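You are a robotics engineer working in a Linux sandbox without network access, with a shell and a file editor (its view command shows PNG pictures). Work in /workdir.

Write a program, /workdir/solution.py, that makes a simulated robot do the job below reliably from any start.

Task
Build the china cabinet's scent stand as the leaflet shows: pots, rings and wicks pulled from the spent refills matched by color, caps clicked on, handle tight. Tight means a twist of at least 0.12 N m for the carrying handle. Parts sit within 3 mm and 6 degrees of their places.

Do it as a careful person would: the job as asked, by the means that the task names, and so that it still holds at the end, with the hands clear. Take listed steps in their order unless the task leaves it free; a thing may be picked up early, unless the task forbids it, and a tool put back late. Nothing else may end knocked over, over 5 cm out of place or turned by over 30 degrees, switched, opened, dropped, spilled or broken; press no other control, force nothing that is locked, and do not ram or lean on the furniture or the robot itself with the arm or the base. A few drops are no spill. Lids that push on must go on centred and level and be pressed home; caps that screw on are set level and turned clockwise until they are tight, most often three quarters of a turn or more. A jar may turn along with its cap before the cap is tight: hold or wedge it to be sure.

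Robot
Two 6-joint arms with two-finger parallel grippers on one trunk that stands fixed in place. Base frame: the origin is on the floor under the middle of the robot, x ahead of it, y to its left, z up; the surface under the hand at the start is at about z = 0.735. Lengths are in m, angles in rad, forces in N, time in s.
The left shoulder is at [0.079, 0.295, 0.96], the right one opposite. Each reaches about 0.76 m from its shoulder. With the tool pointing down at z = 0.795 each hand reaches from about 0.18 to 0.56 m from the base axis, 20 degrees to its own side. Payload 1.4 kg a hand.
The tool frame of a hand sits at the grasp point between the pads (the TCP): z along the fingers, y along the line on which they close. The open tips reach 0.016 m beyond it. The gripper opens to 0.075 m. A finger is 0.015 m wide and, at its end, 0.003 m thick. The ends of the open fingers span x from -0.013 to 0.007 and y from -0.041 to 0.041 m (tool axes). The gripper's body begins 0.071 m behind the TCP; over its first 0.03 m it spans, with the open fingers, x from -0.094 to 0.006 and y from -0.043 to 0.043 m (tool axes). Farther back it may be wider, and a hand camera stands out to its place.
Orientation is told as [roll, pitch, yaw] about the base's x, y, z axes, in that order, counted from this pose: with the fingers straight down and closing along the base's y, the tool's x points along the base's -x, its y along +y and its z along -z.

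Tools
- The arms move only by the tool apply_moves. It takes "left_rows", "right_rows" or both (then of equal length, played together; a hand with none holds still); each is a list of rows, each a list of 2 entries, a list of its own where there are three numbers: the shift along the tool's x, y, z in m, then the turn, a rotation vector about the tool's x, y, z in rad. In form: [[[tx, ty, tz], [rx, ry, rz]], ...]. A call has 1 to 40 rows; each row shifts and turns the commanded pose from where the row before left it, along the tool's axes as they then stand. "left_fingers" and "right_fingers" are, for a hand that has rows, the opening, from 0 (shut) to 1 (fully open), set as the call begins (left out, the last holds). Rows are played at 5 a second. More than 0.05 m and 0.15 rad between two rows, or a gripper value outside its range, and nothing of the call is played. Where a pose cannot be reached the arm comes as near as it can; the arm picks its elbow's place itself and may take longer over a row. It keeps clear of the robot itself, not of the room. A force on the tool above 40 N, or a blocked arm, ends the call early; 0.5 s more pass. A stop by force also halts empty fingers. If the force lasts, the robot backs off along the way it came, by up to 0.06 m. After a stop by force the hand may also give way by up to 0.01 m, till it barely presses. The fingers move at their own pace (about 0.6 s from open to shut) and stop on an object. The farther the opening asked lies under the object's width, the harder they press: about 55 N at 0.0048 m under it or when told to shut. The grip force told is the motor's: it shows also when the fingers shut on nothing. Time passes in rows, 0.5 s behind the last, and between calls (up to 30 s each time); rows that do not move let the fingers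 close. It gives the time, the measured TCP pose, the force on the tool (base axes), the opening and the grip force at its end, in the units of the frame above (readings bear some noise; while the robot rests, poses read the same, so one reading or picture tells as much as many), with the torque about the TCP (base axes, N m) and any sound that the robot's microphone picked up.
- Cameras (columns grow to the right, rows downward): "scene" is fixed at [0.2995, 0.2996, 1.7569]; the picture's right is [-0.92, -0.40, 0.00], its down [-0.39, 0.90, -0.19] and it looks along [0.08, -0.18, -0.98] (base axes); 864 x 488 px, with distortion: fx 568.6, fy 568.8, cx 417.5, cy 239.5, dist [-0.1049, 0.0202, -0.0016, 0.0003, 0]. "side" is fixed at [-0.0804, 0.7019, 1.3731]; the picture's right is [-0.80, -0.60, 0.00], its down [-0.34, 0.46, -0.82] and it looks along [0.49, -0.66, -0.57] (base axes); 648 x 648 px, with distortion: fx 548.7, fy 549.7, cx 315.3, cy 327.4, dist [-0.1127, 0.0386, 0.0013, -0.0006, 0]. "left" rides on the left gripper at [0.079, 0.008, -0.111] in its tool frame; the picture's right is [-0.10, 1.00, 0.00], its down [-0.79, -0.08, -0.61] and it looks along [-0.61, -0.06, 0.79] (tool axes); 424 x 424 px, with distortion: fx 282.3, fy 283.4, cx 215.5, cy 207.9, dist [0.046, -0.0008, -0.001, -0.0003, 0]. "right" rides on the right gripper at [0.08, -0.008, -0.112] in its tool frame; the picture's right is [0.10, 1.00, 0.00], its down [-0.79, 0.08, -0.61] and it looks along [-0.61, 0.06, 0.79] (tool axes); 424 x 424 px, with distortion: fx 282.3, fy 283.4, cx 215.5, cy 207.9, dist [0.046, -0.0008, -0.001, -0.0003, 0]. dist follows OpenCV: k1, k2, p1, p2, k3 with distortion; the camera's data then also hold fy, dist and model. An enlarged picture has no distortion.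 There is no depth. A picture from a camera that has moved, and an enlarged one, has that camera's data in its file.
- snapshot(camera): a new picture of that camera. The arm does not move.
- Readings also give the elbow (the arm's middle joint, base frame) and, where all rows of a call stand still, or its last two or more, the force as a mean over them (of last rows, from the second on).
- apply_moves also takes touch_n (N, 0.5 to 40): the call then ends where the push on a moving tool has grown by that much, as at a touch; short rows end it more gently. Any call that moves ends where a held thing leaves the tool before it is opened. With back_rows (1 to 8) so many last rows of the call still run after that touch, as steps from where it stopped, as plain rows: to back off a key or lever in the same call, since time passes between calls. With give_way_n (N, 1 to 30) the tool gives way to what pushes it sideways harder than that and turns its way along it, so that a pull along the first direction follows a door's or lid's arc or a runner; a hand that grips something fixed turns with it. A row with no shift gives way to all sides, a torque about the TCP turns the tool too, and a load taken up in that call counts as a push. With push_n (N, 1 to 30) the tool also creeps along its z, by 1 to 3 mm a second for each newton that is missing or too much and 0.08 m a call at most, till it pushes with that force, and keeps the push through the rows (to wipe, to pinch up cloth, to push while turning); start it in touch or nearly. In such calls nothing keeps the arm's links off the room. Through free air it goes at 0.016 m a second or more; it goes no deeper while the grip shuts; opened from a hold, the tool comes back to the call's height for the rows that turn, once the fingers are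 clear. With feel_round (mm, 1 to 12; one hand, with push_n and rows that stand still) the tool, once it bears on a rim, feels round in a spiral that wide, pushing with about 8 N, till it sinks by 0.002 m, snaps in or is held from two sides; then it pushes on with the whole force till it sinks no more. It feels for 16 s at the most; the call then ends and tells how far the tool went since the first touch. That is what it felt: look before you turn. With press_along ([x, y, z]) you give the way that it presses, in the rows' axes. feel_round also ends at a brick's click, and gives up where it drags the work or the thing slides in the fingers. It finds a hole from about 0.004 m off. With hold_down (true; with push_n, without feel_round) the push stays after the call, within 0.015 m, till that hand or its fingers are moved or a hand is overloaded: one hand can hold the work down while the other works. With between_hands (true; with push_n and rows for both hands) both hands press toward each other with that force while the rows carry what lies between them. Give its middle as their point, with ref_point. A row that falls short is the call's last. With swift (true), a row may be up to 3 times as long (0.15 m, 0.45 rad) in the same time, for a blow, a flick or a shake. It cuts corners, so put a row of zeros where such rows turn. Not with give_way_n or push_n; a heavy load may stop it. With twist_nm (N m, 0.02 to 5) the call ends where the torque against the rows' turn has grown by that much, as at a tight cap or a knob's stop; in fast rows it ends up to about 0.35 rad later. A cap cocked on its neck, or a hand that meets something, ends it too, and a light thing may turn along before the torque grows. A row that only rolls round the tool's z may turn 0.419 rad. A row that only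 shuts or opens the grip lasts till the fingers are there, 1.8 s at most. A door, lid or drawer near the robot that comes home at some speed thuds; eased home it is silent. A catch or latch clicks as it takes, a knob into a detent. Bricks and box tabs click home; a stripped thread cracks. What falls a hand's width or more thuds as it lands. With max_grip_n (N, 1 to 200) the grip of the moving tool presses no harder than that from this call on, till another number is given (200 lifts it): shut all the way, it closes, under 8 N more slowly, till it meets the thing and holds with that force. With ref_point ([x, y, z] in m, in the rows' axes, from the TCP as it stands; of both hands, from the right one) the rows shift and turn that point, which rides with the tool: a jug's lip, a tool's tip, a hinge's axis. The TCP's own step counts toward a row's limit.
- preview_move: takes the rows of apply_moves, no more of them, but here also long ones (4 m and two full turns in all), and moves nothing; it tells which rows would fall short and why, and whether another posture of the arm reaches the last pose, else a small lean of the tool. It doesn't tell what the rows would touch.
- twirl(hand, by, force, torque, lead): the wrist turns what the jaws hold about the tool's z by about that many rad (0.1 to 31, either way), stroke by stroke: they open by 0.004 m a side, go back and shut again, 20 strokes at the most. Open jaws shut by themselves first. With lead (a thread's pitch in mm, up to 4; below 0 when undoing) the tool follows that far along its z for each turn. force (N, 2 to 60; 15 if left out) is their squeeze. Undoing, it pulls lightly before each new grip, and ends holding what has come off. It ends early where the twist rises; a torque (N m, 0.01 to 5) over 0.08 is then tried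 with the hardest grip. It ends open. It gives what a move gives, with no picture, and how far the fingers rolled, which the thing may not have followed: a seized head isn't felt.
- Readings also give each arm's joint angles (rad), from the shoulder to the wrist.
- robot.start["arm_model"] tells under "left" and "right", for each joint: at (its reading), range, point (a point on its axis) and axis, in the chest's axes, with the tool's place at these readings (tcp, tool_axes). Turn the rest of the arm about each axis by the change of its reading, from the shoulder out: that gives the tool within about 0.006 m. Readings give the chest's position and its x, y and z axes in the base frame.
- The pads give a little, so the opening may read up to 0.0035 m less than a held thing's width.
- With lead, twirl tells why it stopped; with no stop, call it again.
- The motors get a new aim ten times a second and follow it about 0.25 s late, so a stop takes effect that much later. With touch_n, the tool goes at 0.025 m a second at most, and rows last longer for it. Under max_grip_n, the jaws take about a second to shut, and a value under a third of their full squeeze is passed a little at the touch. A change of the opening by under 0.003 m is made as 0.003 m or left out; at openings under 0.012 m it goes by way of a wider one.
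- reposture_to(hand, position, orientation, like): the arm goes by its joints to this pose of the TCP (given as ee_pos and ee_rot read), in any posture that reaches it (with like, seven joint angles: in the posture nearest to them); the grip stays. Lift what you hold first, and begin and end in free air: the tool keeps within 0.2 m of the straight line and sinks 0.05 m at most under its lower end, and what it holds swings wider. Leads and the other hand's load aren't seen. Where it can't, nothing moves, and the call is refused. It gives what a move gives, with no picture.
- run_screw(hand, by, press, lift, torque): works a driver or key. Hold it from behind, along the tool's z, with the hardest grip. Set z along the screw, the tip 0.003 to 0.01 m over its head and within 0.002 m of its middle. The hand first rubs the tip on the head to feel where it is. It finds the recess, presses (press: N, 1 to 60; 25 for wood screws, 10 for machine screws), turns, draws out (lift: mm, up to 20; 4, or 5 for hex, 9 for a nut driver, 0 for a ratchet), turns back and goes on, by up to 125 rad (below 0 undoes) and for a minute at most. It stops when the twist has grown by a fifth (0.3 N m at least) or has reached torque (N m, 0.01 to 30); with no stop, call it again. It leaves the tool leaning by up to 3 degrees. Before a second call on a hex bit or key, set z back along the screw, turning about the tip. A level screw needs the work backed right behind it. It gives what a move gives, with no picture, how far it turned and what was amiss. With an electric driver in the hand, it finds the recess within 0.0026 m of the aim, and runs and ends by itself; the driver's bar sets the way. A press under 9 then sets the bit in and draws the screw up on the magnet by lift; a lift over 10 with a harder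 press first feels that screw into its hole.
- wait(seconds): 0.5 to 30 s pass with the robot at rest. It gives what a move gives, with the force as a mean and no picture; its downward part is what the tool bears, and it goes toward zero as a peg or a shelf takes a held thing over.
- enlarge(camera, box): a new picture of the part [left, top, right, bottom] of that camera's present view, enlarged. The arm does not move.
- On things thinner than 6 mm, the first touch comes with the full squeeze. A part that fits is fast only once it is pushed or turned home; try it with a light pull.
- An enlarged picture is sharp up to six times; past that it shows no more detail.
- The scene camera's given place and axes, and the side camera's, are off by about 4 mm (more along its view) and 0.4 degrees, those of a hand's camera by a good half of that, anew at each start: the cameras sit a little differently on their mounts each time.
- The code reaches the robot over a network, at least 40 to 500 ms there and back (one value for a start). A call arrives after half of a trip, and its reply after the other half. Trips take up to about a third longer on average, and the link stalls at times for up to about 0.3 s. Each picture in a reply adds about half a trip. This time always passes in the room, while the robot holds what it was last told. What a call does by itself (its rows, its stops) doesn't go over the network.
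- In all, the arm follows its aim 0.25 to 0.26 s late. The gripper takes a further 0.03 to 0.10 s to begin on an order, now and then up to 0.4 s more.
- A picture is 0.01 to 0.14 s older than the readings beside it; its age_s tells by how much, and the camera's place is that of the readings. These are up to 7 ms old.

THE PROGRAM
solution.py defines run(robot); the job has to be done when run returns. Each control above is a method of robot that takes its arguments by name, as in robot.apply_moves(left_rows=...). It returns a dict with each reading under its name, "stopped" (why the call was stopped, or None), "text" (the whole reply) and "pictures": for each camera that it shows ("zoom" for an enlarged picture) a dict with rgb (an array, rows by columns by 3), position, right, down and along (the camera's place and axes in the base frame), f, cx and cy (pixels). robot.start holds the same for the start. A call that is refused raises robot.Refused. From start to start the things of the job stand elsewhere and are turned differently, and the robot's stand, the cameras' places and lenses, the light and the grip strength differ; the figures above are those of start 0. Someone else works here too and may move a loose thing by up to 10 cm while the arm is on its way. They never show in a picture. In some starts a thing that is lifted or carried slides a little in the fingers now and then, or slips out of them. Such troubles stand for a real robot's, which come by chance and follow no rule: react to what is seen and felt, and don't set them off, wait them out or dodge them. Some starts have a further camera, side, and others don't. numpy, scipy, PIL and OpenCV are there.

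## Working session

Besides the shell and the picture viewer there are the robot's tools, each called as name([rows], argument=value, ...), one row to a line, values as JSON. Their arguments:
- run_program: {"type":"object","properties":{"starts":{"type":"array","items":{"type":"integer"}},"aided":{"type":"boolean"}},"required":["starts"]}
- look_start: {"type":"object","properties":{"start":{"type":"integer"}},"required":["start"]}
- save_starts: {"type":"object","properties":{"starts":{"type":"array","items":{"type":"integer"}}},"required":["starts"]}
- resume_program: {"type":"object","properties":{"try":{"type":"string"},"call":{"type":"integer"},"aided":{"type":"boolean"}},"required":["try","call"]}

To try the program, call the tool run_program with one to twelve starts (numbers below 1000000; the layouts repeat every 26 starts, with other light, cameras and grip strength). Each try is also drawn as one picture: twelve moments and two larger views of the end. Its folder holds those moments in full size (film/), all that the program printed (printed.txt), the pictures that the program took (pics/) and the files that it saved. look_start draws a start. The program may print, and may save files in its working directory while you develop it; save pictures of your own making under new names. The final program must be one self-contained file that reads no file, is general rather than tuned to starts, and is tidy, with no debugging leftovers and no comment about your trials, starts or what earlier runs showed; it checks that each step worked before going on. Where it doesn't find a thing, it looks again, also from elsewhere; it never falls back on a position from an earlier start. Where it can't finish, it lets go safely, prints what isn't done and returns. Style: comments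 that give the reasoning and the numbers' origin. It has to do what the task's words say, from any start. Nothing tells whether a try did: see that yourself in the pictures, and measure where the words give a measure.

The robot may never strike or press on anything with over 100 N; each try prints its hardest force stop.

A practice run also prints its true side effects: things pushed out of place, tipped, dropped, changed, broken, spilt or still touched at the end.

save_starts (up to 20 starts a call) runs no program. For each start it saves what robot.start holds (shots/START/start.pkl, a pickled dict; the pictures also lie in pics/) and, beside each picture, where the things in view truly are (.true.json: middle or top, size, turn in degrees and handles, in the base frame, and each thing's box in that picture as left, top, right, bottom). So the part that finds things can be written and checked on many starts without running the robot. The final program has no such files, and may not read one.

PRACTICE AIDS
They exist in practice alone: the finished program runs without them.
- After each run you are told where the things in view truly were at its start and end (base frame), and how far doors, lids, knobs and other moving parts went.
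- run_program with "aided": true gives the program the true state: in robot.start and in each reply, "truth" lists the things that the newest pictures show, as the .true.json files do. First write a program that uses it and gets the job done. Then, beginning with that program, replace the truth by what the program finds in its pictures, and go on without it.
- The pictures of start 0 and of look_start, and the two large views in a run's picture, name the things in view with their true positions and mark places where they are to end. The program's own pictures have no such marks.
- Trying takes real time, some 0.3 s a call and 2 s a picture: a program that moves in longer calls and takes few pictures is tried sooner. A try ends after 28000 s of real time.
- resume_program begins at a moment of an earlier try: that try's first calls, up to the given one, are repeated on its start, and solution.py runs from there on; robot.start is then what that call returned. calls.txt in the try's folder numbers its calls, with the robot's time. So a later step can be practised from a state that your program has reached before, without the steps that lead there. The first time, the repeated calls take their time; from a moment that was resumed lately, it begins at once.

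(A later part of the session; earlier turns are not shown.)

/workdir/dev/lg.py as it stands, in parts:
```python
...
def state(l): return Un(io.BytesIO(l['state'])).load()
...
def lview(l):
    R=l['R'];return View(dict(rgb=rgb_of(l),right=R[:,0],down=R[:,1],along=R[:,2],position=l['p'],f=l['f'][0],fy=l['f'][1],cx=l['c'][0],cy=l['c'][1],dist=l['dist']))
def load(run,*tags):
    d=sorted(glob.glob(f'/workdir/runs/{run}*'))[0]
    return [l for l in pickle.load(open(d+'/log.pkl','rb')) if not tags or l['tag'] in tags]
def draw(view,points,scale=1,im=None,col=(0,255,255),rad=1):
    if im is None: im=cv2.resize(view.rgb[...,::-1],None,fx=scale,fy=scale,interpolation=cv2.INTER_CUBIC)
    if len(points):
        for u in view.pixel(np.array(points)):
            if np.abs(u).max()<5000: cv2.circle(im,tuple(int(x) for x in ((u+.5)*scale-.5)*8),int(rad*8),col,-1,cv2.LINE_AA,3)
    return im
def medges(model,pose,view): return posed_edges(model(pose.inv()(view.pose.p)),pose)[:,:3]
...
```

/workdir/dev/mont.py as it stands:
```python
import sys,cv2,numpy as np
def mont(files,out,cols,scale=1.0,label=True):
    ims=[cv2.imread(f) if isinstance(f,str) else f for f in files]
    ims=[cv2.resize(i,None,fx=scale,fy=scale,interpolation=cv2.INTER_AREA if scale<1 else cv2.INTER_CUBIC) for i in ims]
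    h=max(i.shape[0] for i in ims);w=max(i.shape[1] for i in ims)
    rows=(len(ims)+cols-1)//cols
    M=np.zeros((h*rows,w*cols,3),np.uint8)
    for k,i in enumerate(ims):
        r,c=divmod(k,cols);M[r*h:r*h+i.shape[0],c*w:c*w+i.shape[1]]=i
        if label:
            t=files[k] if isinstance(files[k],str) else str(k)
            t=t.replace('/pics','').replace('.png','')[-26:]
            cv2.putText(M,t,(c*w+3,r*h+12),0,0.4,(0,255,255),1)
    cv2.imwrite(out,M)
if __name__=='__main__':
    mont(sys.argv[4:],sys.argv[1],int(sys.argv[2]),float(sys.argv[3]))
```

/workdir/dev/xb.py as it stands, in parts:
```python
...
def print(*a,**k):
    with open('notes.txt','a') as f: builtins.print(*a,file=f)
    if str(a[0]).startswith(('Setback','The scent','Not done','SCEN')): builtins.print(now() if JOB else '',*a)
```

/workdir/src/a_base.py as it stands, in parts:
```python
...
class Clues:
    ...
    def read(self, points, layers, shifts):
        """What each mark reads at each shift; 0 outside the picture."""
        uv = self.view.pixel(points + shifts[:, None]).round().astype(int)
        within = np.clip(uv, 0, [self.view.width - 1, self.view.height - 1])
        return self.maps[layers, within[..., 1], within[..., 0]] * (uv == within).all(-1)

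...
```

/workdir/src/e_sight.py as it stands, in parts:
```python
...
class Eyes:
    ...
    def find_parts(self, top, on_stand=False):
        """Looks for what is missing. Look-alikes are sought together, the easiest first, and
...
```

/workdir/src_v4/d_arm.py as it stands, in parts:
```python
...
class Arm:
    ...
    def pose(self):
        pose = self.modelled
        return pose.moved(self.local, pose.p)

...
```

```bash
cd /workdir; cat src/a_base.py; cat dev/xb.py; cat dev/e35.py
```

```text
import copy
from collections import namedtuple
from contextlib import suppress
from functools import cache, partial
from itertools import product, takewhile

import cv2
import numpy as np
from scipy.optimize import linear_sum_assignment
from scipy.spatial import ConvexHull
from scipy.spatial.distance import cdist
from scipy.spatial.transform import Rotation

# ------------------------------------------------------------------ geometry

EYE = np.eye(3)
UP = EYE[2]
ZERO = np.zeros(3)
MM = 0.001
DEG = np.pi / 180
FINGERS_DOWN = np.diag([-1.0, 1.0, -1.0])


def turn(vector):
    return cv2.Rodrigues(np.asarray(vector, float))[0]


def turn_of(matrix):
    return Rotation.from_matrix(matrix).as_rotvec()


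def norm(v):
    return np.linalg.norm(v, axis=-1)


def unit(v):
    v = np.asarray(v, float)
    return v / (norm(v)[..., None] + 1e-12)


def cross(a, b):
    a, b = np.asarray(a, float), np.asarray(b, float)
    return a.take((1, 2, 0), -1) * b.take((2, 0, 1), -1) - a.take((2, 0, 1), -1) * b.take((1, 2, 0), -1)


def flat(v):
    return np.array([v[0], v[1], 0.0])


def heading(angle):
    return np.array([np.cos(angle), np.sin(angle), 0.0])


def angle_between(a, b):
    return np.arctan2(norm(cross(a, b)), np.dot(a, b))


def swing(a, b):
    """The shortest rotation that takes direction a to direction b."""
    axis = cross(a, b)
    if norm(axis) < 1e-9:
        axis = cross(a, EYE[np.argmin(np.abs(a))])
    return turn(unit(axis) * angle_between(a, b))


class Pose:
    def __init__(self, p=ZERO, R=EYE):
        self.p, self.R = np.array(p, float), np.array(R, float)

    def __matmul__(self, other):
        return Pose(self.p + self.R @ other.p, self.R @ other.R)

    def __call__(self, points):
        return self.p + np.asarray(points, float) @ self.R.T

    def __add__(self, shift):
        return Pose(self.p + shift, self.R)

    @property
    def z(self):
        return self.R[:, 2]

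    def back(self, distance):
        return Pose(self.p - distance * self.z, self.R)

    def spun(self, angle):
        return Pose(self.p, self.R @ turn(UP * angle))

    def inv(self):
        return Pose(-self.p @ self.R, self.R.T)

    def moved(self, twist, pivot):
        """Turned about the pivot by twist[3:], then shifted by twist[:3]."""
        Q = turn(twist[3:])
        return Pose(pivot + Q @ (self.p - pivot) + twist[:3], Q @ self.R)

    def since(self, other):
        """The twist about its own origin that takes `other` here."""
        return np.r_[self.p - other.p, turn_of(self.R @ other.R.T)]


def hand_down(yaw, lean=0.0):
    """Tool axes, fingers down; the camera is behind as seen along `yaw`, and a
    positive lean points the fingers forward (camera low, housing high)."""
    return turn(UP * yaw) @ turn([0, -lean, 0]) @ FINGERS_DOWN


# ---------------------------------------------------------------- kinematics
# Link lengths are read off robot.start["arm_model"]. Joint order here: heading,
# shoulder, elbow, wrist pitch, wrist swing, roll; signs are the same for both arms.

SHOULDER_OUT, UPPER_ARM, FOREARM = 0.020, 0.264, float(np.hypot(0.245, 0.060))
FOREARM_BEND = float(np.arctan2(0.060, 0.245))
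WRIST, HAND, HAND_OFFSET = 0.074, 0.1664, 0.0439
# The joints' ranges, less a reserve; the elbow stays bent, as a straight arm is singular.
LEAST_BEND = 0.14
Q_LOW = np.array([-2.4, -1.2, 0.42, -1.47, -1.45, -2.0])
Q_HIGH = np.array([2.4, 2.0, 2.85, 1.47, 1.45, 2.0])
JOINT_SWEEP = np.array([0.5, 0.55, 0.4, 0.26, 0.18, 0.14])  # m that the hand may move per rad


def forward(base, q):
    """Tool pose, and a point and the axis of each joint."""
    out, side = heading(q[0]), heading(q[0] + np.pi / 2)

    def along(angle):
        return out * np.sin(angle) + UP * np.cos(angle)

    pitch = q[1] + q[2] + q[3]
    shoulder = base + SHOULDER_OUT * out
    elbow = shoulder + UPPER_ARM * along(q[1])
    wrist = elbow + FOREARM * along(q[1] + q[2] - FOREARM_BEND)
    hub = wrist + WRIST * along(pitch)
    x0 = along(pitch + np.pi / 2)
    z = np.cos(q[4]) * along(pitch) - np.sin(q[4]) * side
    x = np.cos(q[5]) * x0 + np.sin(q[5]) * cross(z, x0)
    tool = Pose(hub + HAND * z + HAND_OFFSET * x, np.stack([x, cross(z, x), z], 1))
    return tool, np.array([base, shoulder, elbow, wrist, hub, hub]), np.array([UP, side, side, side, x0, z])


def inverse(base, tool):
    """Joint angles for a tool pose, whatever their ranges; an all but straight arm if it is too far."""
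    x, z = tool.R[:, 0], tool.z
    hub = tool.p - HAND * z - HAND_OFFSET * x - base
    head = np.arctan2(hub[1], hub[0])
    out, side = heading(head), heading(head + np.pi / 2)
    pitch = np.arctan2(z @ out, z[2]) % (2 * np.pi)
    r, h = hub @ out - SHOULDER_OUT - WRIST * np.sin(pitch), hub[2] - WRIST * np.cos(pitch)
    cosine = min(max((r * r + h * h - UPPER_ARM ** 2 - FOREARM ** 2) / (2 * UPPER_ARM * FOREARM), -1), np.cos(LEAST_BEND))
    bend = np.arccos(cosine)
    shoulder = np.arctan2(r, h) - np.arctan2(FOREARM * np.sin(bend), UPPER_ARM + FOREARM * cosine)
    x0 = out * np.cos(pitch) - UP * np.sin(pitch)
    return np.array([head, shoulder, bend + FOREARM_BEND, pitch - shoulder - bend - FOREARM_BEND,
                     -np.arcsin(np.clip(z @ side, -1, 1)), np.arctan2(x @ cross(z, x0), x @ x0)])


def jacobian(base, q):
    tool, points, axes = forward(base, q)
    return np.vstack([cross(axes, tool.p - points).T, axes.T])


def awkwardness(q):
    """A posture's cost: near the joints' ends, or with the wrist twisted."""
    slack = np.minimum(q - Q_LOW, Q_HIGH - q)
    return 10 * (np.maximum(0.35 - slack, 0) ** 2).sum() + 0.12 * q[4] ** 2 + 0.08 * q[5] ** 2


# ------------------------------------------------------------------ pictures


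class View:
    """A picture with its camera."""

    def __init__(self, picture, pose=None):
        self.rgb = picture["rgb"]
        self.height, self.width = self.rgb.shape[:2]
        self.smooth = cv2.GaussianBlur(self.rgb.astype(np.float32), (0, 0), 0.7)
        u, _, vt = np.linalg.svd(np.stack([picture[k] for k in ("right", "down", "along")], 1))
        self.pose = pose or Pose(picture["position"], u @ vt)
        self.f = np.array([picture["f"], picture.get("fy", picture["f"])])
        self.centre = np.array([picture["cx"], picture["cy"]])
        self.dist = np.array(picture.get("dist", np.zeros(5)), float)

    def placed(self, pose):
        other = copy.copy(self)
        other.pose = pose
        return other

    def depth(self, points):
        return (np.asarray(points) - self.pose.p) @ self.pose.z

    def pixel(self, points):
        local = (np.asarray(points) - self.pose.p) @ self.pose.R
        xy = local[..., :2] / np.maximum(local[..., 2:], 0.005)
        r2 = np.minimum((xy * xy).sum(-1, keepdims=True), 1.5)
        k1, k2, p1, p2 = self.dist[:4]
        skew = np.array([p2, p1])
        return self.centre + self.f * (xy * (1 + k1 * r2 + k2 * r2 * r2 + 2 * (xy @ skew)[..., None]) + r2 * skew)

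    def inside(self, points, border=3):
        uv = self.pixel(points)
        limit = np.array([self.width, self.height]) - 1 - border
        return ((uv > border) & (uv < limit)).all(-1) & (self.depth(points) > 0.02)

    def ray(self, uv):
        K = np.array([[self.f[0], 0, self.centre[0]], [0, self.f[1], self.centre[1]], [0, 0, 1]])
        xy = cv2.undistortPoints(np.asarray(uv, float).reshape(1, 1, 2), K, self.dist)[0, 0]
        return unit(self.pose.R @ np.r_[xy, 1])

    def on_plane(self, uv, z):
        d = self.ray(uv)
        return self.pose.p + d * (z - self.pose.p[2]) / d[2]

    def sample(self, uv, image=None):
        uv = uv.astype(np.float32)
        return cv2.remap(self.smooth if image is None else image, uv[..., 0], uv[..., 1],
                         cv2.INTER_LINEAR, borderMode=cv2.BORDER_REPLICATE)

    def outline(self, points):
        return cv2.convexHull(self.pixel(points).astype(np.float32))

    def box_round(self, points, least=72):
        """A square box for enlarge that holds the points, within the picture."""
        uv = self.pixel(np.reshape(points, (-1, 3)))
        size = int(np.clip(np.ptp(uv, axis=0).max() + 2, least, min(self.width, self.height)))
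        corner = np.clip((uv.min(0) + uv.max(0) - size) / 2, 0, [self.width - size, self.height - size]).astype(int)
        return [int(v) for v in (*corner, *(corner + size))]


def within(outlines, uv):
    """Whether a pixel is in one of the outlines, or less than 4 pixels from it."""
    return any(cv2.pointPolygonTest(outline, (float(uv[0]), float(uv[1])), True) > -4 for outline in outlines)


# --------------------------------------------------------------- edge fitting
# A model's edges are rows of 12: point, tangent, a direction across the edge, and
# the change of colour expected in that direction (zeros: any change).

BRIGHTER = np.ones(3) / 3
ANY = ZERO
# The four hues as the logarithm of red, green and blue over their mean, measured on the rings.
CHROMAS = {"red": (0.50, -0.21, -0.29), "yellow": (0.35, 0.20, -0.55), "green": (-0.16, 0.28, -0.12),
           "purple": (0.04, -0.24, 0.20)}
HUES = {name: unit(chroma) for name, chroma in CHROMAS.items()}


def edge_rows(points, tangents, across, change):
    return np.hstack([np.broadcast_to(a, np.shape(points)) for a in (points, tangents, across, change)])


def posed_edges(edges, pose):
    return np.hstack([pose(edges[:, :3]), edges[:, 3:6] @ pose.R.T, edges[:, 6:9] @ pose.R.T, edges[:, 9:]])


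def spokes(n):
    a = np.linspace(0, 2 * np.pi, n, endpoint=False)
    return np.stack([np.cos(a), np.sin(a), 0 * a], 1)


def edge_normals(view, edges):
    points = edges[:, :3]
    uv = view.pixel(points)
    normal = unit(view.pixel(points + 1e-4 * edges[:, 3:6]) - uv)[:, ::-1] * [1, -1]
    outward = ((view.pixel(points + 1e-4 * edges[:, 6:9]) - uv) * normal).sum(1)
    return uv, normal * np.where(outward < 0, -1, 1)[:, None]


def seek_edges(view, edges, reach):
    """How far along its normal each edge lies in the picture, and whether it was found."""
    uv, normal = edge_normals(view, edges)
    steps = np.arange(-reach - 1, reach + 1.01, 0.5)
    line = uv[:, None] + normal[:, None] * steps[None, :, None]
    along = (normal[:, ::-1] * [-1, 1])[:, None]
    profile = (view.sample(line - along) + view.sample(line) + view.sample(line + along)) / 3
    slope, steps, change = profile[:, 2:] - profile[:, :-2], steps[1:-1], edges[:, None, 9:]
    # Edges of any polarity are capped, so that a glint does not outbid a nearer, faint outline.
    strength = np.where(change.any(2), (slope * change).sum(2), norm(slope) / np.sqrt(3))
    peak = np.zeros(strength.shape, bool)
    peak[:, 1:-1] = (strength[:, 1:-1] >= strength[:, :-2]) & (strength[:, 1:-1] >= strength[:, 2:])
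    merit = np.where(change.any(2), strength, np.sqrt(np.abs(strength))) * peak * np.exp(-0.5 * (steps / reach) ** 2)
    k, i = np.clip(merit.argmax(1), 1, len(steps) - 2), np.arange(len(uv))
    a, b, c = strength[i, k - 1], strength[i, k], strength[i, k + 1]
    offset = steps[k] + 0.25 * np.clip((a - c) / np.minimum(a - 2 * b + c, -1e-6), -2, 2)
    return uv, normal, offset, peak[i, k] & (b > 2.0)  # 2 grey levels a pixel is above the grain


class Fit:
    """Fits a rigid model to a view.

    model(eye) gives the edges that face an eye (in the model's frame); shown(view, points)
    tells which points nothing else hides. `spread` is the prior's covariance for a twist
    about `pivot`; `reaches` are the search ranges in pixels. Without `ranging`, the model's
    apparent size is not taken to tell its distance.
    """

    def __init__(self, view, model, pose, spread, reaches, pivot=None, shown=None, start=None, ranging=True):
        pivot = pose.p if pivot is None else pivot
        prior = np.linalg.inv(spread)
        twist = np.zeros(6) if start is None else np.array(start, float)
        for reach in reaches:
            J, miss, self.count = self.linearise(view, model, pose.moved(twist, pivot), pivot + twist[:3], reach, shown)
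            if not ranging:
                ahead = unit(pivot - view.pose.p)
                J[:, :3] -= np.outer(J[:, :3] @ ahead, ahead)
            step = np.zeros(6)
            for scale in (reach, reach / 2, reach / 4, reach / 4):
                weight = 1 / (1 + ((miss - J @ step) / max(scale, 0.6)) ** 2) ** 2
                information = (J.T * weight) @ J
                step = np.linalg.solve(information + prior, (J.T * weight) @ miss - prior @ twist)
            twist = np.r_[twist[:3] + step[:3], turn_of(turn(step[3:]) @ turn(twist[3:]))]
            self.hits = int((np.abs(miss - J @ step) < 0.9).sum())
        self.twist, self.pose = twist, pose.moved(twist, pivot)
        self.covariance = np.linalg.inv(information + prior)
        self.share = self.hits / max(self.count, 12)

    @staticmethod
    def linearise(view, model, pose, pivot, reach, shown):
        edges = posed_edges(model(pose.inv()(view.pose.p)), pose)
        edges = edges[view.inside(edges[:, :3])]
        if shown and len(edges):
            edges = edges[shown(view, edges[:, :3])]
        if not len(edges):
            return np.zeros((0, 6)), np.zeros(0), 0
        uv, normal, offset, found = seek_edges(view, edges, reach)
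        points = edges[:, :3]
        G = np.stack([((view.pixel(points + 1e-5 * e) - uv) * normal).sum(1) * 1e5 for e in EYE], 1)
        return np.hstack([G, cross(points - pivot, G)])[found], offset[found], len(edges)


def spreads(shift, rotation, axes=EYE):
    """The covariance of a twist with these deviations along and about the axes."""
    both = np.kron(np.eye(2), axes)
    return both * np.r_[np.broadcast_to(shift, 3), np.broadcast_to(rotation, 3)] ** 2 @ both.T


# ------------------------------------------------------------- coarse matching
# Before edges can be fitted, a model is slid over maps of clues. Each of its marks reads one map.

WAYS = 8  # the first maps hold edges, by their direction
WHITE, GLASS, BUSY, DARK, TINTED = range(WAYS, WAYS + 5)
TINT = {name: TINTED + 1 + i for i, name in enumerate(HUES)}


def ramp(x, low, high):
    return np.clip((x - low) / (high - low), 0, 1)


def blur(image, sigma):
    return cv2.GaussianBlur(image, (0, 0), sigma)


def lattice(*axes):
    return np.stack(np.meshgrid(*axes, indexing="ij"), -1).reshape(-1, len(axes))


def span(half, step):
    return np.arange(-round(half / step), round(half / step) + 1) * step


class Clues:
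    """Maps of a view, each from 0 to 1. Colours count against `grey`, the mat's, which takes
    out the light and the camera's cast. Marks may be `slack` pixels off."""

    def __init__(self, view, grey, slack):
        log = np.log((view.smooth + 6) / (grey + 6)).astype(np.float32)
        gx, gy = (cv2.Sobel(log, -1, *order, scale=1 / 8) for order in ((1, 0), (0, 1)))
        xx, xy, yy = (gx * gx).mean(2), (gx * gy).mean(2), (gy * gy).mean(2)
        disc = cv2.getStructuringElement(cv2.MORPH_ELLIPSE, (2 * slack + 1,) * 2)
        maps = []
        for angle in np.arange(WAYS, dtype=np.float32) * 2 * np.pi / WAYS:
            aligned = ((xx - yy) * np.cos(angle) + 2 * xy * np.sin(angle)) / (xx + yy + 1e-9)
            # The mat's own grain has slopes of about 0.015 a pixel.
            edge = ramp(aligned, 0.5, 0.9) * (xx + yy) / (xx + yy + 0.035 ** 2)
            maps.append(blur(cv2.dilate(edge, disc), 0.4 + slack / 2))
        light = log.mean(2)
        chroma = log - light[..., None]
        strength = norm(chroma) + 1e-6
        along = {name: chroma @ hue.astype(np.float32) for name, hue in HUES.items()}
        tints = [ramp(along[name] / norm(CHROMAS[name]), 0.25, 0.55) * ramp(along[name] / strength, 0.94, 0.975) for name in HUES]
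        olive = ramp(along["yellow"], 0.04, 0.1) * ramp(along["yellow"] / strength, 0.9, 0.95) * ramp(light, 0.25, 0.1)
        # Busy is where the picture changes in every direction, as it does not at a plain border.
        xx, xy, yy = (blur(m, 2.5 * slack) for m in (xx, xy, yy))
        busy = np.sqrt(np.maximum((xx + yy) / 2 - np.hypot((xx - yy) / 2, xy), 0))
        tinted = np.max(tints, 0)
        ground = cv2.medianBlur(np.clip(128 + 100 * light, 0, 255).astype(np.uint8), 91) / np.float32(100) - 1.28
        maps += [ramp(light, 0.1, 0.35) * ramp(strength, 0.2, 0.12), np.maximum(olive, tinted), ramp(busy, 0.015, 0.045),
                 ramp(ground - light, 0.03, 0.18), tinted, *tints]
        self.view, self.maps, self.chroma = view, np.array(maps, np.float32), chroma

    def read(self, points, layers, shifts):
        """What each mark reads at each shift; 0 outside the picture."""
        uv = self.view.pixel(points + shifts[:, None]).round().astype(int)
        within = np.clip(uv, 0, [self.view.width - 1, self.view.height - 1])
        return self.maps[layers, within[..., 1], within[..., 0]] * (uv == within).all(-1)

    def rate(self, marks, pose, shifts, shown=None):
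        """How well a model matches at each shift, from 0 to 1. marks(eye) gives groups of
        (weight, map, points) or (weight, None, edges); a weight below 0 asks for absence."""
        total, weights = np.zeros(len(shifts)), 1e-6
        for weight, layers, rows in marks(pose.inv()(self.view.pose.p)):
            if layers is None:
                rows = posed_edges(rows, pose)
                normal = edge_normals(self.view, rows)[1]
                points, layers = rows[:, :3], (np.arctan2(normal[:, 1], normal[:, 0]) * WAYS / np.pi).round() % WAYS
            else:
                points = pose(rows)
            seen = self.view.inside(points + shifts.mean(0)) & (shown(self.view, points) if shown and len(points) else True)
            if seen.any():
                weight *= min(seen.sum() / 8, 1)  # a glimpse counts for less
                layers = np.broadcast_to(layers, seen.shape)[seen].astype(int)
                mean = self.read(points[seen], layers, shifts).mean(1)
                total += abs(weight) * np.log(0.2 + (mean if weight > 0 else 1 - mean))
                weights += abs(weight)
        # A geometric mean, so that one group that is quite missing tells against the match.
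        return (np.exp(total / weights) - 0.2) * (weights > 1e-3)

    def search(self, marks, poses, shifts, shown=None, handicap=0):
        """The best match among all these poses at all these shifts, as (score, pose)."""
        scores = np.array([self.rate(marks, pose, shifts, shown) for pose in poses])
        i, k = np.unravel_index((scores - handicap).argmax(), scores.shape)
        return scores[i, k], poses[i] + shifts[k]

import pickle,time
np.set_printoptions(precision=4,suppress=True,linewidth=200)
LOG=[];LIMIT=[1300,3300]
SOLIDS=dict(POT=POT,BOTTLE=BOTTLE,REFILL=REFILL,WICK=WICK,CAP=CAP,HANDLE=HANDLE,STUD=STUD)
def sname(s): return [k for k,v in SOLIDS.items() if v is s][0]
class Pk(pickle.Pickler):
    def persistent_id(s,o): return sname(o) if isinstance(o,Solid) else None
class Un(pickle.Unpickler):
    def persistent_load(s,k): return SOLIDS[k]
class Proxy:
    def __init__(s,robot): s.r=robot;s.n=0;s.start=robot.start;s.Refused=robot.Refused;s.last=None
    def __getattr__(s,k):
        if k.startswith('__') or k=='r': raise AttributeError(k)
        f=getattr(s.r,k)
        def g(**kw):
            s.n+=1
            if s.n>LIMIT[0] or time.time()-T0>LIMIT[1]: raise SystemExit('dev limit')
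            s.last=f(**kw);s.t=s.last.get('t',getattr(s,'t',0))
            return s.last
        return g
    def __getstate__(s): return dict(n=s.n,start=s.start,last=None)
def ckpt(name,job):
    job.arms[0].call('wait',seconds=0.5)
    with open(f'ck_{name}.pkl','wb') as f: Pk(f).dump(job)
    print('CKPT',name,'call',job.robot.n,'t',job.arms[0].reply['t'],'cpu',round(time.process_time()))
def restore(run,name,robot):
    import glob
    job=Un(open(glob.glob(f'/workdir/runs/{run}*/ck_{name}.pkl')[0],'rb')).load();job.robot.r=robot.r;job.robot.Refused=robot.Refused;return job
def PR(p): return None if p is None else (p.p.copy(),p.R.copy())
def keep(tag,view,**k):
    if view is None: return None
    LOG.append(dict(tag=tag,rgb=view.rgb,p=view.pose.p,R=view.pose.R,f=view.f,c=view.centre,dist=view.dist,**k));return view
def save(): pickle.dump(LOG,open('log.pkl','wb'))
def find(r,name): return [t for t in r['truth'] if name in t['name']]
def tr(robot,*names,cam='side'):
    r=robot.snapshot(camera=cam);return [(t['name'][:12],t['centre'],t['tilt'],t['yaw']) for name in names for t in find(r,name)]
def st(a,tag,why=None):
    extra=[l for l in a.reply['text'].split('\n') if not l.startswith(('left_','right_','chest','t:','left joints','right joints'))]
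    print(tag,'t',a.reply['t'],'lag',np.round((a.aim.p-a.read.p)*1e3,1),'F',np.round(a.force,1),'T',a.torque,'w',a.width,a.reply[a.name+'_gripper_force'],'|',' ; '.join(extra)[:400])
def ball(P,r): return np.array(P)+r*np.vstack([EYE,-EYE])
def fixed_zoom(robot,cam,P,rad,tag):
    v=View(robot.start['pictures'][cam]);P=np.array(P);r=robot.enlarge(camera=cam,box=v.box_round(ball(P,rad),60));return keep(tag,View(r['pictures']['zoom']),truth=r.get('truth'))
def jl(a,tag=''):
    LOG.append(dict(tag='joint',name=a.name,note=tag,qa=inverse(a.base,a.aim),q=a.q,F=a.force,T=a.torque,base=a.base,read=PR(a.read),aim=PR(a.aim)))
run_job=run
def run(robot):
    import sys,types,os
    m=types.ModuleType(Proxy.__module__);m.__dict__.update(globals());sys.modules[Proxy.__module__]=m
    try: main(Proxy(robot))
    finally: save()
# ---- hooks of the job
import io,types
class Sk(pickle.Pickler):
    def persistent_id(s,o):
        if isinstance(o,Solid): return sname(o)
        if isinstance(o,(Proxy,types.MethodType,partial,Clues)) or isinstance(o,types.FunctionType) and '<locals>' in o.__qualname__: return 'none'
        return None
    def reducer_override(s,o):
        if isinstance(o,View):
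            d={k:v for k,v in o.__dict__.items() if k not in('rgb','smooth')};return (View.__new__,(View,),d) if 0 else (mkobj,('View',d))
        if isinstance(o,Arm): return (mkobj,('Arm',{}),{k:v for k,v in o.__dict__.items() if k!='reply'})
        return NotImplemented
def mkobj(n,d):
    c=globals()[n];o=c.__new__(c);o.__dict__.update(d);return o
def dumps(*o):
    f=io.BytesIO();Sk(f).dump(o);return f.getvalue()
def snap(eyes,arm,*more): return dumps(eyes,arm,*more)
T0=time.time();JOB=[]
def now():
    j=JOB[0];return f"[{j.robot.n:4d} t{getattr(j.robot,'t',0):5.0f} r{time.time()-T0:5.0f} c{time.process_time():4.0f}]"
KIND={'pot':'pot','refill':'wick','empty refill':'refill','wick':'wick','cap':'cap','handle':'handle'}
def truth_of(thing,pose=None,T=None):
    T=T if T is not None else (JOB[0].robot.last or {}).get('truth') or []
    pose=pose or thing.pose
    c=pose(UP*(0.045 if thing.solid is REFILL else thing.solid.height/2))
    T=[t for t in T if KIND[thing.solid.name] in t['name']]
    if not T: return 'no truth'
    t=min(T,key=lambda t:norm(t['centre']-c))
    return f"est-true {np.round((c-t['centre'])*1e3,1)} tilt {np.arccos(np.clip(pose.z[2],-1,1))/DEG:.1f}/{t['tilt']} yaw {np.arctan2(pose.z[1],pose.z[0])/DEG:.0f}/{t['yaw']}"
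def lean_of(arm): return round(np.arccos(np.clip(-arm.pose.z[2],-1,1))/DEG)
def jpg(rgb): return cv2.imencode('.webp',rgb,[cv2.IMWRITE_WEBP_QUALITY,101])[1].tobytes()
def keep2(tag,view,**k):
    LOG.append(dict(tag=tag,img=jpg(view.rgb),p=view.pose.p,R=view.pose.R,f=view.f,c=view.centre,dist=view.dist,n=JOB[0].robot.n,truth=(JOB[0].robot.last or {}).get('truth'),**k))
PRESS=[]
def note(tag,*a):
    if tag=='found': return
    if tag=='cal':
        print(now(),'cal',a[0].name,a[1],'err deg',np.round(a[0].errors[:6]/DEG,1),'shift',np.round(a[0].errors[10:13]*1e3,1))
    elif tag=='top': keep2('top',a[1],state=dumps(a[0]))
    elif tag=='survey':
        r=a[0].room;print(now(),'survey loose',len(r.loose),'built',len(r.built),'missing',[str(t) for t in r.missing])
    elif tag=='stand':
        eyes,arm,view,located,before=a;keep2('stand',view,state=before,ok=located is not None)
        print(now(),'  stand',arm.name,'FAILED' if located is None else f'moved {np.round((located.pose@view.pose.inv())(eyes.room.stand.p)*1e3-eyes.room.stand.p*1e3,1)}')
    elif tag=='close':
        eyes,arm,view,thing,pose,pivot,turns,shifts,spread,score,found,fit=a
        keep2('close',view,state=dumps(eyes,arm,thing,pose,pivot,turns,shifts,spread),name=str(thing),held=arm.thing is thing,score=score,share=fit.share,fit=PR(fit.pose))
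        print(now(),'  close',arm.name,thing,'held' if arm.thing is thing else '',f'score {score:.2f} share {fit.share:.2f}/{fit.count} moved',np.round(fit.twist[:3]*1e3,1),np.round(fit.twist[3:]/DEG,1),truth_of(thing,fit.pose))
    elif tag=='clasp': print(now(),'clasp',a[1].name,a[2],'lean',lean_of(a[1]),'w',a[1].width)
    elif tag=='down': print(now(),'down',a[1].name,a[2],a[2].pose.p)
    elif tag=='above': print(now(),'above',a[1].name,a[1].thing,'lean',lean_of(a[1]),'miss',np.round((a[1].pose(a[1].held.p)-a[2].p)*1e3,1))
    elif tag=='lowered': print(now(),'lowered',a[1].thing,'height',round(a[3]*1e3,1),'miss',np.round((a[1].pose(a[1].held.p)-a[2].p)*1e3,1)[:2])
    elif tag=='left': print(now(),'left',a[2],'off seat',np.round((a[2].pose.p-a[3].p)*1e3,1))
    elif tag=='press': print(now(),'press',a[2],'lag',np.round((a[1].aim.p-a[1].read.p)*1e3),'F',a[1].force,'snap' in a[3])
    elif tag=='pull': print(now(),'pull',[l for l in a[2].split('\n') if 'heard' in l],'w',a[1].width)
    elif tag=='stroke': print(now(),'stroke turned',round(a[2]/DEG),'stops',a[3],'T',a[1].torque)
    elif tag=='check': print(now(),'check stand',f'share {a[1].share:.2f}/{a[1].count}',np.round(a[1].twist[:2]*1e3,1),round(a[1].twist[5]/DEG,1))
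    elif tag=='plan': print(now(),'plan',a[1],a[2].arm.name,f'cost {a[2].cost:.1f} at',a[1].middle,'rest',a[2].rest and a[2].rest.p)
    elif tag=='stop': print(now(),'STOP',a[0].name,a[0].q,len(a[2]),inverse(a[0].base,a[3][-1]),[l for l in a[1].split('\n') if 'reach' in l or 'stop' in l])
    elif tag=='job': JOB[:]=[a[0]];a[0].eyes.robot=a[0].robot
    else: print(now(),tag,*a)
import builtins
def print(*a,**k):
    with open('notes.txt','a') as f: builtins.print(*a,file=f)
    if str(a[0]).startswith(('Setback','The scent','Not done','SCEN')): builtins.print(now() if JOB else '',*a)
import os
def scenario(tag,n):
    for i in range(99):
        try: os.mkdir(f'/workdir/tmp/{tag}_{i}');return i%n
        except FileExistsError: pass
def with_faults(robot,steps,drops=(),secret=False):
    drops=list(drops);follow=Arm.follow
    def faulty(arm,way,pace=1.0):
        if arm.thing and drops and arm.thing.solid is drops[0][0] and not arm.other.thing is arm.thing:
            _,share=drops.pop(0);print(now(),'FAULT: dropping',arm.thing)
            n=max(2,min(int(share*len(way)),len(way)-4));follow(arm,way[:n],pace);thing=arm.thing;arm.thing=None
            play=arm.play;arm.play=lambda aims,**k: play(aims,0.06);follow(arm,way[n-1:n+3],1);del arm.play
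            arm.thing=thing;arm.grip(0)
        follow(arm,way,pace)
    Arm.follow=faulty
    pull=Job.pull_wick;todo=[1]*secret
    def pull2(job,arm):
        refill,held=arm.thing,arm.held
        pull(job,arm)
        if todo:
            todo.pop();print(now(),'FAULT: bottle off in secret');h=arm.other;h.thing=None;h.grip(.075)
            refill.solid=REFILL;arm.thing,arm.held,arm.errand=refill,held,job.pull_wick
            raise Trouble('fake')
    Job.pull_wick=pull2
    undone=Job.undone
    Job.undone=lambda job:[u for u in undone(job) if u in steps or u[0] is BOTTLE]
    LIMIT[:]=[420,1500]
    run_job(robot)
def main(robot):
    k=scenario('b',4);print('SCENARIO',k)
    def both(c): return [(POT,c),(WICK,c)]
    with_faults(robot,*[(both('yellow'),[],True),(both('green'),[],True),(both('purple'),[(REFILL,.55),(WICK,.1)]),([(HANDLE,None)],[(HANDLE,.3)])][k])
```

```bash
cd /workdir; ls runs | tail -12; grep -n -E "plan|Setback|FAULT|clasp|down|replan|survey" runs/034_start63/notes.txt | cut -c1-200 | tail -42
```

```text
031_start128
031_start129
032_start123
033_start123
034_start57
034_start58
034_start60
034_start63
034_start69
034_start71
034_start73
034_start75
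2:[   7 t    6 r   41 c  17] survey loose 13 built 0 missing []
5:[  32 t   67 r  109 c  19] plan green pot left cost 0.0 at [0.4681 0.2934 0.7732] rest None
7:Setback: the green pot is not where it was.
9:[  46 t   84 r  144 c  27] survey loose 13 built 0 missing []
10:[  46 t   84 r  145 c  27] plan green pot left cost 0.0 at [0.5002 0.2215 0.7732] rest None
12:[  52 t  102 r  162 c  28] clasp left green pot lean 21 w 0.041
22:[  74 t  120 r  216 c  36] survey loose 12 built 1 missing []
23:[  74 t  120 r  217 c  37] plan green refill right cost 0.0 at [ 0.4462 -0.2223  0.7855] rest None
25:[  83 t  139 r  234 c  37] clasp right green refill lean 20 w 0.0054
29:[  96 t  158 r  268 c  39] clasp left green refill lean 61 w 0.0403
31:[  97 t  162 r  275 c  39] FAULT: bottle off in secret
32:Setback: fake.
34:[ 112 t  180 r  320 c  47] survey loose 11 built 1 missing []
37:Setback: the green empty refill has fallen off its wick.
39:[ 120 t  190 r  355 c  62] survey loose 12 built 1 missing []
49:[ 144 t  228 r  436 c  79] survey loose 12 built 2 missing []
50:Setback: the green empty refill is out of reach.
52:[ 150 t  246 r  489 c  96] survey loose 12 built 2 missing []
53:Setback: the green empty refill is out of reach.
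55:[ 156 t  265 r  535 c 112] survey loose 12 built 2 missing []
56:Setback: the green empty refill is out of reach.
58:[ 162 t  282 r  567 c 128] survey loose 12 built 2 missing []
59:Setback: the green empty refill is out of reach.
61:[ 168 t  300 r  604 c 144] survey loose 12 built 2 missing []
62:Setback: the green empty refill is out of reach.
64:[ 174 t  318 r  640 c 161] survey loose 12 built 2 missing []
65:Setback: the green empty refill is out of reach.
67:[ 180 t  337 r  692 c 179] survey loose 12 built 2 missing []
68:Setback: the green empty refill is out of reach.
70:[ 186 t  357 r  737 c 196] survey loose 12 built 2 missing []
71:Setback: the green empty refill is out of reach.
73:[ 192 t  375 r  772 c 212] survey loose 12 built 2 missing []
74:Setback: the green empty refill is out of reach.
76:[ 198 t  392 r  811 c 228] survey loose 12 built 2 missing []
77:Setback: the green empty refill is out of reach.
79:[ 204 t  410 r  846 c 244] survey loose 12 built 2 missing []
80:Setback: the green empty refill is out of reach.
82:[ 210 t  428 r  891 c 261] survey loose 12 built 2 missing []
83:Setback: the green empty refill is out of reach.
85:[ 216 t  446 r  927 c 277] survey loose 12 built 2 missing []
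86:Setback: the green empty refill is out of reach.
88:[ 222 t  464 r  960 c 293] survey loose 12 built 2 missing []
```

```bash
cd /workdir; cat dev/q30.py; cat dev/lg.py; cat dev/ed.py
```

```text
exec(open('/workdir/dev/lg.py').read())
S=pickle.load(open('/workdir/shots/0/start.pkl','rb'));print(S['arm_model']['left']['range'])
l=[l for l in load('028_start104','top') if l['n']==520][0]
eyes,=state(l);top=lview(l);eyes.find_parts(top)
job=Job.__new__(Job);job.room,job.arms,job.eyes=eyes.room,eyes.arms,eyes
def follow(arm,way,pace=1):
    print(arm.name);print(np.c_[way,[forward(arm.base,q)[0].p for q in way]].round(2));pickle.dump(way,open('/tmp/way.pkl','wb'));raise SystemExit
Arm.follow=follow;Arm.grip=lambda *a:None
print([a.q for a in job.arms])
job.stale=False;job.advance()
"""Reading the logs of whole jobs."""
import sys,glob,pickle,io,types,os
sys.path.insert(0,'/workdir/dev')
exec(''.join(open(f).read() for f in sorted(glob.glob('/workdir/src/[a-g]_*.py'))))
from mont import mont
np.set_printoptions(precision=4,suppress=True,linewidth=200)
SOLIDS=dict(POT=POT,BOTTLE=BOTTLE,REFILL=REFILL,WICK=WICK,CAP=CAP,HANDLE=HANDLE,STUD=STUD)
def mkobj(n,d):
    c=globals()[n];o=c.__new__(c);o.__dict__.update(d);return o
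class Un(pickle.Unpickler):
    def persistent_load(s,k): return SOLIDS.get(k)
    def find_class(s,m,n):
        if n in globals() and not m.startswith(('numpy','builtins','copyreg','collections','scipy')): return globals()[n]
        return super().find_class(m,n)
def state(l): return Un(io.BytesIO(l['state'])).load()
def rgb_of(l): return l['rgb'] if 'rgb' in l else cv2.imdecode(np.frombuffer(l['img'],np.uint8),1)
def lview(l):
    R=l['R'];return View(dict(rgb=rgb_of(l),right=R[:,0],down=R[:,1],along=R[:,2],position=l['p'],f=l['f'][0],fy=l['f'][1],cx=l['c'][0],cy=l['c'][1],dist=l['dist']))
def load(run,*tags):
    d=sorted(glob.glob(f'/workdir/runs/{run}*'))[0]
    return [l for l in pickle.load(open(d+'/log.pkl','rb')) if not tags or l['tag'] in tags]
def draw(view,points,scale=1,im=None,col=(0,255,255),rad=1):
    if im is None: im=cv2.resize(view.rgb[...,::-1],None,fx=scale,fy=scale,interpolation=cv2.INTER_CUBIC)
    if len(points):
        for u in view.pixel(np.array(points)):
            if np.abs(u).max()<5000: cv2.circle(im,tuple(int(x) for x in ((u+.5)*scale-.5)*8),int(rad*8),col,-1,cv2.LINE_AA,3)
    return im
def medges(model,pose,view): return posed_edges(model(pose.inv()(view.pose.p)),pose)[:,:3]
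def label(im,t,y=26): cv2.putText(im,t,(4,y),0,.5,(0,0,0),3);cv2.putText(im,t,(4,y),0,.5,(0,255,255),1);return im
def note(*a): pass
def snap(*a): pass
def edit(p,*pairs):
    p='/workdir/'+p;s=open(p).read()
    for a,b in pairs:
        assert s.count(a)==1,(p,a,s.count(a))
        s=s.replace(a,b)
    open(p,'w').write(s)
def between(p,a,b,new):
    p='/workdir/'+p;s=open(p).read();i=s.index(a);k=s.index(b,i) if b else len(s)
    open(p,'w').write(s[:i]+new+s[k:])
```

```bash
cd /workdir; cat > dev/q31.py <<'E'
exec(open('/workdir/dev/lg.py').read())
import time
run,n=sys.argv[1],int(sys.argv[2])
ls=load(run,'top');print([l['n'] for l in ls])
l=[l for l in ls if l['n']>=n][0]
eyes,=state(l);top=lview(l);eyes.find_parts(top)
room=eyes.room
im=None
for t in room.things:
    print(t,t.pose.p,t.pose.z,t.away,t.home and t.home.p)
    im=draw(top,medges(t.solid.edges,t.pose,top),1,im,rad=.6)
cv2.imwrite('pics/m1.png',im[150:700])
for t in l['truth'] or []: print(t['name'],t['centre'],t['tilt'],t['yaw'])
E
python3 dev/q31.py 034_start63 150
```

```text
[7, 46, 74, 112, 120, 144, 150, 156, 162, 168, 174, 180, 186, 192, 198, 204, 210, 216, 222]
purple pot [0.3689 0.2508 0.743 ] [0. 0. 1.] False [0.3689 0.2508 0.743 ]
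yellow pot [ 0.3254 -0.042   0.743 ] [0. 0. 1.] False [ 0.3254 -0.042   0.743 ]
red pot [ 0.4492 -0.0128  0.743 ] [0. 0. 1.] False [ 0.4492 -0.0128  0.743 ]
green empty refill [ 0.1376 -0.1132  0.7557] [0.7071 0.7071 0.    ] True [ 0.4481 -0.2225  0.7429]
yellow refill [0.3707 0.3432 0.743 ] [0. 0. 1.] False [0.3707 0.3432 0.743 ]
red refill [0.4451 0.4374 0.743 ] [0. 0. 1.] False [0.4451 0.4374 0.743 ]
purple refill [ 0.3716 -0.1279  0.743 ] [0. 0. 1.] False [ 0.3716 -0.1279  0.743 ]
handle [0.5702 0.108  0.743 ] [0. 0. 1.] False [0.5702 0.108  0.743 ]
cap [ 0.5888 -0.1202  0.7594] [0.2588 0.9659 0.    ] False None
cap [0.6291 0.3672 0.7594] [-0.9659 -0.2588  0.    ] False None
cap [ 0.6286 -0.0568  0.7594] [-0.7071  0.7071  0.    ] False None
cap [0.5999 0.287  0.7594] [ 0.7071 -0.7071  0.    ] False None
green pot [0.3934 0.0645 0.759 ] [-0. -0.  1.] True [0.4976 0.2214 0.7443]
green wick [0.3934 0.0645 0.767 ] [-0. -0.  1.] False [0.3946 0.0648 0.7665]
yellow scent pot [0.319, -0.052, 0.773] 0 56.0
yellow wick [0.365, 0.332, 0.788] 0 -99.0
purple scent pot [0.363, 0.24, 0.773] 0 77.0
purple wick [0.365, -0.138, 0.788] 0 -93.0
red scent pot [0.443, -0.023, 0.773] 0 -30.0
red wick [0.44, 0.427, 0.788] 0 -87.0
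green scent pot [0.387, 0.054, 0.789] 0 15.0
green wick [0.388, 0.054, 0.807] 0 -49.0
pierced cap [0.606, 0.265, 0.759] 89 45.0
pierced cap [0.607, -0.052, 0.759] 89 38.0
pierced cap [0.601, 0.35, 0.759] 89 99.0
pierced cap [0.588, -0.11, 0.759] 90 159.0
carrying handle [0.565, 0.097, 0.808] 0 0.0
lemon refill bottle [0.365, 0.332, 0.773] 0 -99.0
cherry refill bottle [0.44, 0.427, 0.773] 0 -87.0
lilac refill bottle [0.365, -0.138, 0.773] 0 -93.0
```

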